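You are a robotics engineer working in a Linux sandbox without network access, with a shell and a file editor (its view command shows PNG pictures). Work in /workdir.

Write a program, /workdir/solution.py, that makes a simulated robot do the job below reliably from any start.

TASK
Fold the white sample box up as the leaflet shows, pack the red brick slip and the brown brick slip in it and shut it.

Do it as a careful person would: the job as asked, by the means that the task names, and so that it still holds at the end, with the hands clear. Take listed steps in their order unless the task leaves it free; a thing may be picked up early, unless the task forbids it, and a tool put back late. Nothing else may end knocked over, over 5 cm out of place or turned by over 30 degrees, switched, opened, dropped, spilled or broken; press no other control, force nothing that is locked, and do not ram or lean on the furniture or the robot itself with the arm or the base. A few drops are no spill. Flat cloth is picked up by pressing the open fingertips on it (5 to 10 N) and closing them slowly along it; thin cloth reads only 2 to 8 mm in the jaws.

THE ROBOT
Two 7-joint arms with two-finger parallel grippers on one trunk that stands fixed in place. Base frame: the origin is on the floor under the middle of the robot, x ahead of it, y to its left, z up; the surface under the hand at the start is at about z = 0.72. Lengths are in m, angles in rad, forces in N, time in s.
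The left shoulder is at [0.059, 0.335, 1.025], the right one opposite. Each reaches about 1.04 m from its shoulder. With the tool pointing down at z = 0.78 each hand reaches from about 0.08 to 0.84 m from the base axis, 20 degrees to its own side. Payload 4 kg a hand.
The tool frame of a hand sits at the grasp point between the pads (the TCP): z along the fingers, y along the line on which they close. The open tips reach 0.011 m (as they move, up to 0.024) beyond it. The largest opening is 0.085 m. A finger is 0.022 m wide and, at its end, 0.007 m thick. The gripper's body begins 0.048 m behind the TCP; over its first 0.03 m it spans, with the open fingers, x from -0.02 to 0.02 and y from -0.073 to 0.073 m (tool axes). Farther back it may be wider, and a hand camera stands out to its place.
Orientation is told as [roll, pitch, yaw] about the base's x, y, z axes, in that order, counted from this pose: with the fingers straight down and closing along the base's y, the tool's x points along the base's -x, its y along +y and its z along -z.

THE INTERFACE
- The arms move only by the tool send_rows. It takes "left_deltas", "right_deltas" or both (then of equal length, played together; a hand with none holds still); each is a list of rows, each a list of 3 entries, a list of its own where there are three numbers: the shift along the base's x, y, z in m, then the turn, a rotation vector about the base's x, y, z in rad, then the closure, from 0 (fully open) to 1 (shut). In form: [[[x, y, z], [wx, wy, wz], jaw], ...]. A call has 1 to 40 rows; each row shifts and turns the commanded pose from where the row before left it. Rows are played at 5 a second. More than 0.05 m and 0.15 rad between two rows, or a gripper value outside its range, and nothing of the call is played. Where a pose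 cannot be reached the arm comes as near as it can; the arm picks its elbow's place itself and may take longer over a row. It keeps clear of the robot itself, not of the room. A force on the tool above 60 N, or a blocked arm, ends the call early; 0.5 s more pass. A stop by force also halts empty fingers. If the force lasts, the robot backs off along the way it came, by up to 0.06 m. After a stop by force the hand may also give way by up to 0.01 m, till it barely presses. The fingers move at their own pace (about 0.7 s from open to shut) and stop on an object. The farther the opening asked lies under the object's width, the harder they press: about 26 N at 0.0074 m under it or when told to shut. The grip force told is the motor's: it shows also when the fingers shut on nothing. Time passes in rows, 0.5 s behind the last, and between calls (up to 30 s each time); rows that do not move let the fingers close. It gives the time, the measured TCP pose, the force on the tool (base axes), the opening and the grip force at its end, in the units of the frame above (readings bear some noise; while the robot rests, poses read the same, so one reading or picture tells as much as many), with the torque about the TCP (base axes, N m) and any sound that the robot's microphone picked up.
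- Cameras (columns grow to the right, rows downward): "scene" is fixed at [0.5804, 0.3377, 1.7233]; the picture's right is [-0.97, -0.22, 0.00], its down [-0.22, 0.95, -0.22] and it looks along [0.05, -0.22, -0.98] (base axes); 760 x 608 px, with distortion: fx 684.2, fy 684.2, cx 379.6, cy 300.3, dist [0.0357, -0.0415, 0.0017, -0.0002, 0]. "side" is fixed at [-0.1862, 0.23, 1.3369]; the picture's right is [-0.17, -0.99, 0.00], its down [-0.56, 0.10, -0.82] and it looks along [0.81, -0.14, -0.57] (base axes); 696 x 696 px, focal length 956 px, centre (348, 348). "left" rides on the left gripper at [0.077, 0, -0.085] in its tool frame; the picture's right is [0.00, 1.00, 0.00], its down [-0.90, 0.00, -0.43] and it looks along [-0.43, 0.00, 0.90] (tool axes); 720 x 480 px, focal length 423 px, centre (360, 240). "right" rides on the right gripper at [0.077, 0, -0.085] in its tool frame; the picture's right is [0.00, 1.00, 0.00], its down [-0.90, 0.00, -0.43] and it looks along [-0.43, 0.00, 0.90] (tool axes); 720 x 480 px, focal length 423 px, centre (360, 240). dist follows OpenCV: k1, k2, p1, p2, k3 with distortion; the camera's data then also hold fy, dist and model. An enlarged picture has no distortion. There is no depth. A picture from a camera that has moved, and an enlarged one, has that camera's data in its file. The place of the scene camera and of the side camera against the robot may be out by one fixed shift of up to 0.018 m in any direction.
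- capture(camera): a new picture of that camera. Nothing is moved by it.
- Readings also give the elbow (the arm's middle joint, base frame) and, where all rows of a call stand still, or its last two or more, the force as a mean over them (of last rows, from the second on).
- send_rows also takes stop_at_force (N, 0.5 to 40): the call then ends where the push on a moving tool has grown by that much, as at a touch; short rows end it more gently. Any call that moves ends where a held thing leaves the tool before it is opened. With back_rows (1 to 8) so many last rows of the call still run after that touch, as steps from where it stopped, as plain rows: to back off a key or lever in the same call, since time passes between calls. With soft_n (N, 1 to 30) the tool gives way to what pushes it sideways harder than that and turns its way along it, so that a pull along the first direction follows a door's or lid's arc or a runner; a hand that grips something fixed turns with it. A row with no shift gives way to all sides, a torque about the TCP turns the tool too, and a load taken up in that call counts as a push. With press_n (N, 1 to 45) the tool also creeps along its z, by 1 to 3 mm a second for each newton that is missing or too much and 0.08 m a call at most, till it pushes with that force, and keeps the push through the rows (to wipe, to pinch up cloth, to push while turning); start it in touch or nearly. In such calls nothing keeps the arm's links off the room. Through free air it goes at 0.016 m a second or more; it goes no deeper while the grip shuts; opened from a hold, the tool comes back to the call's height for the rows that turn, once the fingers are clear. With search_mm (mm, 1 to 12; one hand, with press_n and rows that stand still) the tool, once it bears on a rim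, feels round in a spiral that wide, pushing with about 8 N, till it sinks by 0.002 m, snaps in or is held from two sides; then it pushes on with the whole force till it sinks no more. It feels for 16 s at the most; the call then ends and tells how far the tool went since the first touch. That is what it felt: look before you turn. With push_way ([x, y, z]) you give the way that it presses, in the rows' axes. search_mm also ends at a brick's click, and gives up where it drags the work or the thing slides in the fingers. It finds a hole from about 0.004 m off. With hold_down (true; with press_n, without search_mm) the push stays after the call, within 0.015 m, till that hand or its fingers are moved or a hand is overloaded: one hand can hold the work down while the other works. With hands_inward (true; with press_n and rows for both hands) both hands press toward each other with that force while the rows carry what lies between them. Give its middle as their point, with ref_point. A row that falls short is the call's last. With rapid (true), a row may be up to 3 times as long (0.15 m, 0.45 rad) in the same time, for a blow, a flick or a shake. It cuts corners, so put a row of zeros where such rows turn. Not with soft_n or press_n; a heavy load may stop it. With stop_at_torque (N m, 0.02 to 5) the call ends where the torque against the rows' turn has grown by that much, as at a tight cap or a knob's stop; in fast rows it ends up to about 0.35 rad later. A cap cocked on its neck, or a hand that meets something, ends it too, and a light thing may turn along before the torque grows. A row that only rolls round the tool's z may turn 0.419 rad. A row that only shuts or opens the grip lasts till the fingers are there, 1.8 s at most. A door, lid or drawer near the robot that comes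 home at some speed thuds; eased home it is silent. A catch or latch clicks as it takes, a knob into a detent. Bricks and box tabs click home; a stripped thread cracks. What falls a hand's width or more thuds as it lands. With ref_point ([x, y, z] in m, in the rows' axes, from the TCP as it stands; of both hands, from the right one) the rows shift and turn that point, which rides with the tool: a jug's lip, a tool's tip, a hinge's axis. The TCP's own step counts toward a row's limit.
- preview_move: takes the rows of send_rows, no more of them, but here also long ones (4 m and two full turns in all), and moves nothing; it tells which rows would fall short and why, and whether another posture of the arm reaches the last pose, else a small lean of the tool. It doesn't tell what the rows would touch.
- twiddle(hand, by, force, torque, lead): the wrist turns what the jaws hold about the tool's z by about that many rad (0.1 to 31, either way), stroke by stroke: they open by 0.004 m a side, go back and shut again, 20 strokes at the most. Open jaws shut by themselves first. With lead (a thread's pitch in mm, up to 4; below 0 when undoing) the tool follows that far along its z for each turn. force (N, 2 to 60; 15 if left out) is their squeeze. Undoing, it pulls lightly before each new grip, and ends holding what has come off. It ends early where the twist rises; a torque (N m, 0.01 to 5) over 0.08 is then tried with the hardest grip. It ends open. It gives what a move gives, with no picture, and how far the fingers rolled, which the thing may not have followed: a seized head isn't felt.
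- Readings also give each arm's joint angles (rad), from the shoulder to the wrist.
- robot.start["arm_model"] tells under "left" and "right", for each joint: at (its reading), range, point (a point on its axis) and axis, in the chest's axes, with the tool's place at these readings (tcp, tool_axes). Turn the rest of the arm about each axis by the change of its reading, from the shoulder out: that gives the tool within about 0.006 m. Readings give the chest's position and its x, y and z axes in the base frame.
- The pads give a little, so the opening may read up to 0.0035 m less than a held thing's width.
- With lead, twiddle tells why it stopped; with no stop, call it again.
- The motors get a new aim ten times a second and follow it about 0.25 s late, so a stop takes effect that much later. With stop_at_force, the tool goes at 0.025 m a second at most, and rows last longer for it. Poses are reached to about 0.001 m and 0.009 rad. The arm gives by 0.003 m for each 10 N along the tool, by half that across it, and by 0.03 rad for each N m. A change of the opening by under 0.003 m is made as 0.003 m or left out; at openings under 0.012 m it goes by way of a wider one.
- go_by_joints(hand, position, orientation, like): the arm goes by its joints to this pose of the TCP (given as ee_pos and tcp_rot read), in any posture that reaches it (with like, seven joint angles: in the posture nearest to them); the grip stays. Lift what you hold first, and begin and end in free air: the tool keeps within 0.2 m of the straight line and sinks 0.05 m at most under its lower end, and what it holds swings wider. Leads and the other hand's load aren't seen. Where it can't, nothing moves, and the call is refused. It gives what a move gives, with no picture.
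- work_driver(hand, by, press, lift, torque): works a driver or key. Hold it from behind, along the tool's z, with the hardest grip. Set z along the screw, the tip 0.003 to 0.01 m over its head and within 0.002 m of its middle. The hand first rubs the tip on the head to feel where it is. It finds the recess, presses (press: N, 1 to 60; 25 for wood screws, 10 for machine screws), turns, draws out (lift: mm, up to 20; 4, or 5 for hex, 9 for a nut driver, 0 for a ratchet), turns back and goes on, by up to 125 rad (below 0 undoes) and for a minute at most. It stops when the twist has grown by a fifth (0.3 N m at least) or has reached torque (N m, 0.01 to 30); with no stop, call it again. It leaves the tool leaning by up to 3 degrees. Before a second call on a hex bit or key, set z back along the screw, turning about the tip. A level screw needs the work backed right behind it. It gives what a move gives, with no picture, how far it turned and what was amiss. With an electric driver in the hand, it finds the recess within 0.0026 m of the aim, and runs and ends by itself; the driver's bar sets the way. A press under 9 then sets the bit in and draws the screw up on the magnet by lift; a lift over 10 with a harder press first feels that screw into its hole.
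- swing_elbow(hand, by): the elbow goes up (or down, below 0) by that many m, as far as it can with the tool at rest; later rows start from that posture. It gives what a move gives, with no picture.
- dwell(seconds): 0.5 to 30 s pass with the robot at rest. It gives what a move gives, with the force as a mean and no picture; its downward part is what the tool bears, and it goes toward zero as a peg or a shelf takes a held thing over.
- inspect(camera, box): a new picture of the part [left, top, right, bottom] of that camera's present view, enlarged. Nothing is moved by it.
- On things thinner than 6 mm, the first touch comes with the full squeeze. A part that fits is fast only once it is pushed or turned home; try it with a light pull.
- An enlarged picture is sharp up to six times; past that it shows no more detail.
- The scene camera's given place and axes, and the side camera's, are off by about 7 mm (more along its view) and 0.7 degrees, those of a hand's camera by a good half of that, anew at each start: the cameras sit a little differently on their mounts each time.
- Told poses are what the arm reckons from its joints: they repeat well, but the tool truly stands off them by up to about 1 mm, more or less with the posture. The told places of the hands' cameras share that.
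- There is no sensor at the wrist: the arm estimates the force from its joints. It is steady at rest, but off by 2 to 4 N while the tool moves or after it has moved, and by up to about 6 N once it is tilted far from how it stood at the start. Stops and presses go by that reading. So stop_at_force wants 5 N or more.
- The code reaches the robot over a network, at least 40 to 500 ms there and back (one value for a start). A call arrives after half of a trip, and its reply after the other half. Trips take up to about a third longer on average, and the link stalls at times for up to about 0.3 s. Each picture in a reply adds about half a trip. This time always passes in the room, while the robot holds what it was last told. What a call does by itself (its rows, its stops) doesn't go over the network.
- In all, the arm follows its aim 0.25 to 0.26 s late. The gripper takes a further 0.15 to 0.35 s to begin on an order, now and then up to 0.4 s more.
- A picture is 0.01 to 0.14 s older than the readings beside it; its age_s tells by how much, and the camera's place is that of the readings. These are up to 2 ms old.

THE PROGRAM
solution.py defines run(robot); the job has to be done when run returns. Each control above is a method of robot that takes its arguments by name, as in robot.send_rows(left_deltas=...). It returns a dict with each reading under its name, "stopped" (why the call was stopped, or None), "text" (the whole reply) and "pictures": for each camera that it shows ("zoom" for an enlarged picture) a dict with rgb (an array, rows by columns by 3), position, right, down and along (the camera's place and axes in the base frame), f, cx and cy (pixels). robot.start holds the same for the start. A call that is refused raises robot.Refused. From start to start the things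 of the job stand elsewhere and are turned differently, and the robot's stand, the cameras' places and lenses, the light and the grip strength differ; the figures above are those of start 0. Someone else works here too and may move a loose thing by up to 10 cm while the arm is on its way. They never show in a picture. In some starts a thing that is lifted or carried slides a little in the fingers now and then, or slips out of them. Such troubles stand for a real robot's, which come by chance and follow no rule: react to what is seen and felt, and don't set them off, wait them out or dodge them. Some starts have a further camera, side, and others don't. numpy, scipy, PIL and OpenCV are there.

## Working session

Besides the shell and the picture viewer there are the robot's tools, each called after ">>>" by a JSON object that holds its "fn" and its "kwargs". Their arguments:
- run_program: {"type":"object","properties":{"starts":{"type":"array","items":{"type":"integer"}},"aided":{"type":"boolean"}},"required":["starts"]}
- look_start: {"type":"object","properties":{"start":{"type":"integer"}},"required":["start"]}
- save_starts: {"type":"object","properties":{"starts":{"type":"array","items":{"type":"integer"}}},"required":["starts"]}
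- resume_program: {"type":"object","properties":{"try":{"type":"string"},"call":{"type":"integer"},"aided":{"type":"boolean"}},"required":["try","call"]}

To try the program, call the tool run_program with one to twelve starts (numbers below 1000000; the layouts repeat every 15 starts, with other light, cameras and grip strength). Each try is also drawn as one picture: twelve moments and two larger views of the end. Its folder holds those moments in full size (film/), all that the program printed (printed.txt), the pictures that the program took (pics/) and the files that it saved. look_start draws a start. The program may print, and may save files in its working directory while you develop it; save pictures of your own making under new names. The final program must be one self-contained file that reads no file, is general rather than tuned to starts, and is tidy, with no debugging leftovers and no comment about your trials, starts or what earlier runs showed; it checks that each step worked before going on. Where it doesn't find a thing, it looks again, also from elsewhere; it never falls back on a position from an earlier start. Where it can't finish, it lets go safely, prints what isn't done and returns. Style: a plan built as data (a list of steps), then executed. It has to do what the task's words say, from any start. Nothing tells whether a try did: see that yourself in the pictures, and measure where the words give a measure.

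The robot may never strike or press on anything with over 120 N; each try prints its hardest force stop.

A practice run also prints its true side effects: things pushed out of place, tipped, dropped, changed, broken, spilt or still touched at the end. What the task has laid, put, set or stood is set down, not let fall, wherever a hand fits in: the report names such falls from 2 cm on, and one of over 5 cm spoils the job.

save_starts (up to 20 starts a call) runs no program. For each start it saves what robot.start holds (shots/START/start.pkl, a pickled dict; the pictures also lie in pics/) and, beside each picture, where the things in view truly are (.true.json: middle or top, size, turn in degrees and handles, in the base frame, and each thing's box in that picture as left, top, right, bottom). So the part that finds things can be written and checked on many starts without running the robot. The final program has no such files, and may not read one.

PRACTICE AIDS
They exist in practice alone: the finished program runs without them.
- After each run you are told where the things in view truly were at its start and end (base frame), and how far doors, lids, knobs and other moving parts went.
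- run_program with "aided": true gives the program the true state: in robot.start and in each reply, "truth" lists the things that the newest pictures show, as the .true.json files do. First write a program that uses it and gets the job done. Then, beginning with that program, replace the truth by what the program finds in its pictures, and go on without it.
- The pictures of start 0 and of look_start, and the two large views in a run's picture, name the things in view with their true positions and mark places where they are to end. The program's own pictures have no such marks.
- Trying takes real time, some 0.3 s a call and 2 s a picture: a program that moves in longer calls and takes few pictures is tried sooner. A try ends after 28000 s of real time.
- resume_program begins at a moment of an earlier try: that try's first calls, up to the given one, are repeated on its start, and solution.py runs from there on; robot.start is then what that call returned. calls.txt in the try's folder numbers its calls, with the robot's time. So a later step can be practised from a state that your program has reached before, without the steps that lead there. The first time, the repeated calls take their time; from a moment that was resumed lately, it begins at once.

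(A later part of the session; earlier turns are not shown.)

View /workdir/v/a.png

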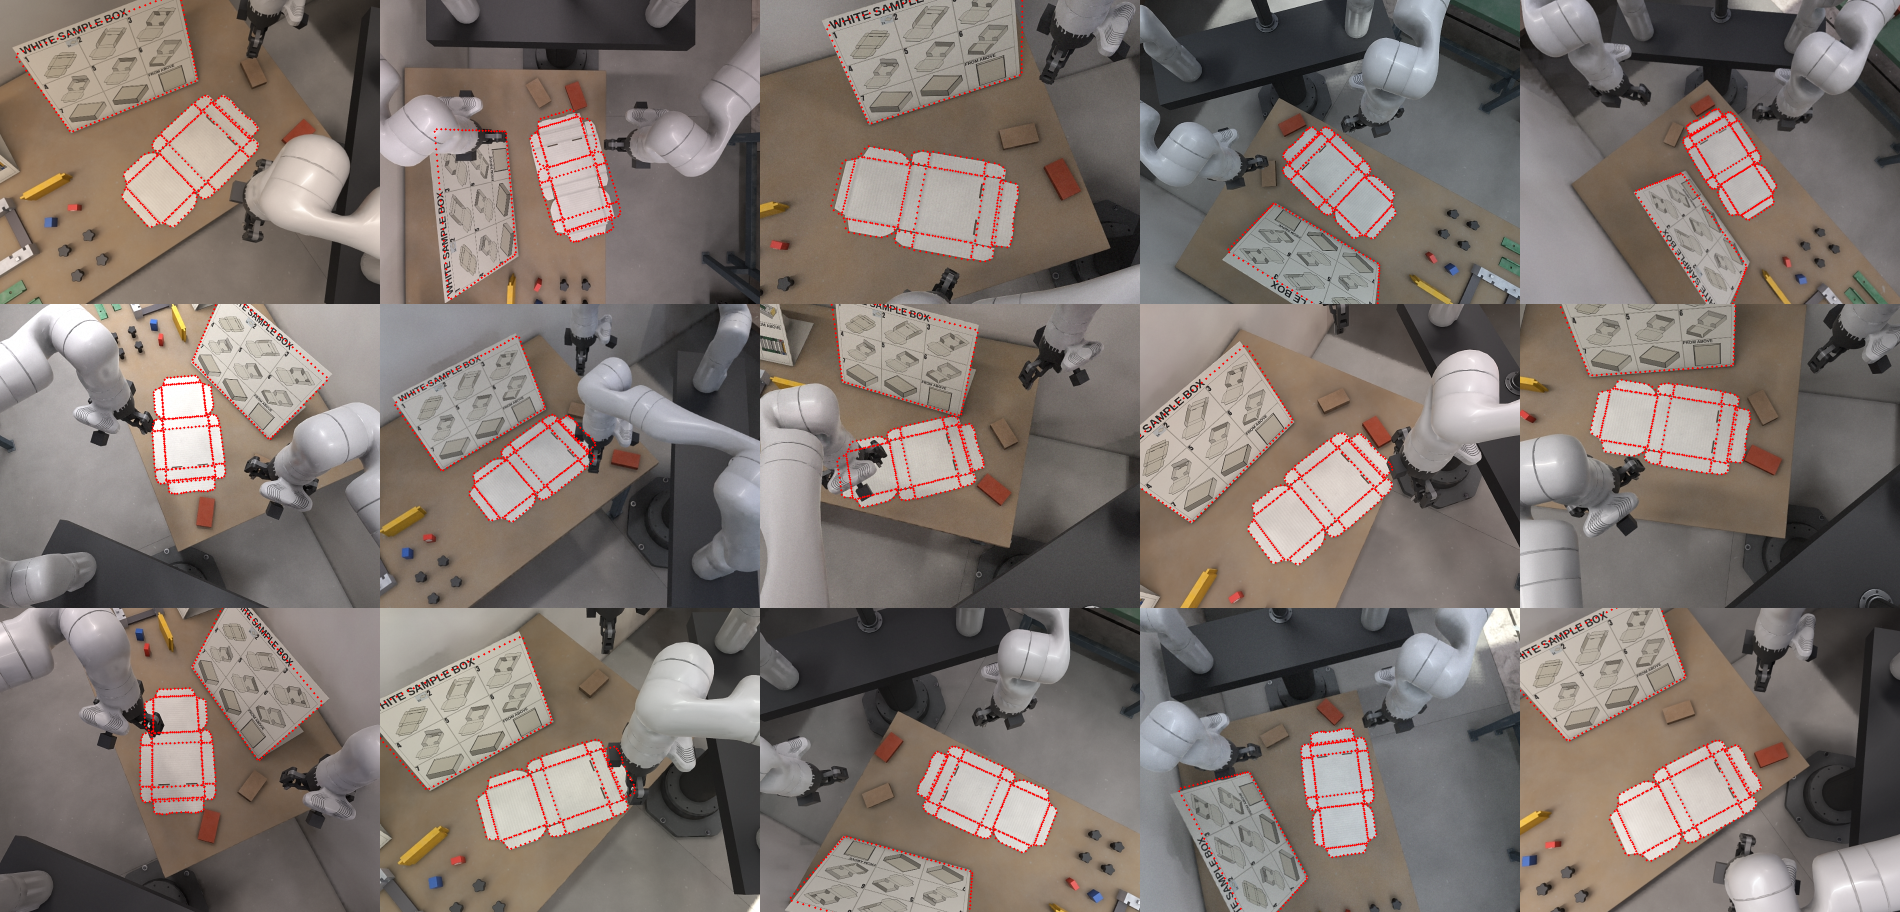

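```bash
cd /workdir; cat runs/054_start0/printed.txt | cut -c1-200; echo; cat runs/053_start0/printed.txt | cut -c1-160 | head -40
```

```text
  share left [-20.0, 258.0, 16.1] [0.6, 0.8, 56.0, 0.0] hold [45.0, -73.9, 44.9] [1.0, -12.8, -124.0, 0.0] room 37.3
#6 t=307 held r [45,-78,42] F[0,0,21] H-1 e-0,-0,0 bw=11 fw=90 iw=102 lbe=88 lf=67 lfe=90 lid=2 llw=85 ls=88 rbe=84 rlw=91 rs=88 wt=76
#8 t=316 raised l [-21,29,96] F[-1,1,2] H20 e-0,-0,0 bw=91 lbe=90 lid=46
#10 t=318 ready l [-21,57,50] F[-2,-1,5] H-0 e-0,-0,0 fw=89 lid=73 llw=86 rbe=90
#12 t=319 tuck r [46,-91,58] F[1,-1,1] H5 e-0,-0,0 lid=74
#14 t=320 tuck r [45,-80,52] F[2,-3,1] H4 e-0,-0,0 bw=89 lbe=89 lf=84 lid=77 rbe=89
#16 t=322 tuck r [45,-72,46] F[1,-4,0] H3 e-0,-0,0 bw=88 lf=102 lid=79
#18 t=323 tuck r [45,-72,44] F[1,-3,11] H2 e-0,-0,0 fw=90 lid=80
#20 t=325 tucked l [-20,17,53] F[-2,5,4] H11 e-0,-0,0 bw=91 fw=89 lbe=90 lf=109
#22 t=327 released l [-20,14,50] F[1,0,2] H0 e-0,-0,0 lf=95 lid=83 rbe=90
#24 t=329 press l [-21,-13,38] F[1,5,10] H0 e-0,-0,0 lf=88 lid=92 llw=87 ls=89 rs=89
#27 t=332 done l [-21,-11,107] F[-2,0,-0] H0 e-0,-0,0 bw=90
#29 t=332 end l [-21,-11,107] F[-2,0,-0] H0 e-0,-0,0 

  share left [-0.0, 300.0, 2.0] [0.6, 0.8, 55.0, 0.0] hold [0.0, 135.0, 5.4] [-6.0, -10.4, -60.0, 0.0] room 35.9
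#7 t=273 edge [0.0, 253.3] l [-1,294,1] F[-1,26,4] H41 e2,0,0 fw=89 iw=102 lbe=88 llw=85 ls=88 rbe=84 rfe=90 rlw=91 rs=88 wt=76
#9 t=274 lift l [-1,287,19] F[-1,24,11] H41 e3,-1,0 lf=36
#11 t=280 over l [0,248,20] F[0,5,2] H41 e3,0,0 lf=132
#14 t=285 done l [0,282,42] F[-1,0,-1] H1 e3,0,0 lf=67
  share left [-20.0, 250.7, 8.9] [-8.3, 2.1, -35.0, 0.0] hold [30.0, -10.0, 27.9] [11.0, -19.1, -30.0, 0.0] room 37.8
#18 t=293 pinched w=3.3 l [-19,251,11] F[0,2,2] H26 e1,-0,0 lf=93 lfe=90
#22 t=301 done l [-26,229,97] F[-1,-1,-1] H1 e0,-1,1 bw=11 lf=67 lid=2
  share left [-20.0, 258.0, 16.1] [0.6, 0.8, 55.0, 0.0] hold [45.0, -74.6, 46.6] [16.2, -18.7, -125.0, 0.0] room 45.2
#25 t=306 held r [45,-75,44] F[1,2,21] H1 e1,-2,1 fw=90
#28 t=315 90 45 l [-21,18,106] F[-1,0,2] H21 e1,-2,1 bw=91 lbe=90 lid=45
#30 t=316 90 60 l [-20,18,88] F[-3,6,10] H21 e1,-2,1 bw=84 fw=89 lbe=89 lf=54 lid=63 wt=77
#32 t=317 90 70 l [-20,16,82] F[-9,5,28] H22 e1,-2,1 bw=82 iw=101 lf=35 lid=69 llw=86 wt=78
#34 t=318 90 76 l [-21,14,58] F[-1,0,2] H15 e-0,6,3 bw=85 lf=-40 lid=83 ls=89 rlw=90 wt=77
#36 t=319 90 82 l [-20,13,53] F[-1,1,4] H16 e-0,6,3 bw=86 lf=-49 lid=86 llw=87
#39 t=321 released l [-23,16,51] F[0,1,2] H0 e-3,9,3 bw=87 lf=-8 lid=87
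#41 t=322 90 90 l [-21,13,44] F[-4,3,9] H0 e-3,9,3 bw=88 lbe=90 lf=-9 lid=90
#43 t=324 press l [-21,13,44] F[-3,3,11] H0 e-2,10,3 bw=89 lf=-15
#45 t=328 done l [-20,12,84] F[-1,0,1] H0 e-3,9,3 bw=83 lbe=89 lf=-7 lid=71 llw=86
#47 t=328 end l [-20,12,84] F[-1,0,1] H0 e-3,9,3 
```

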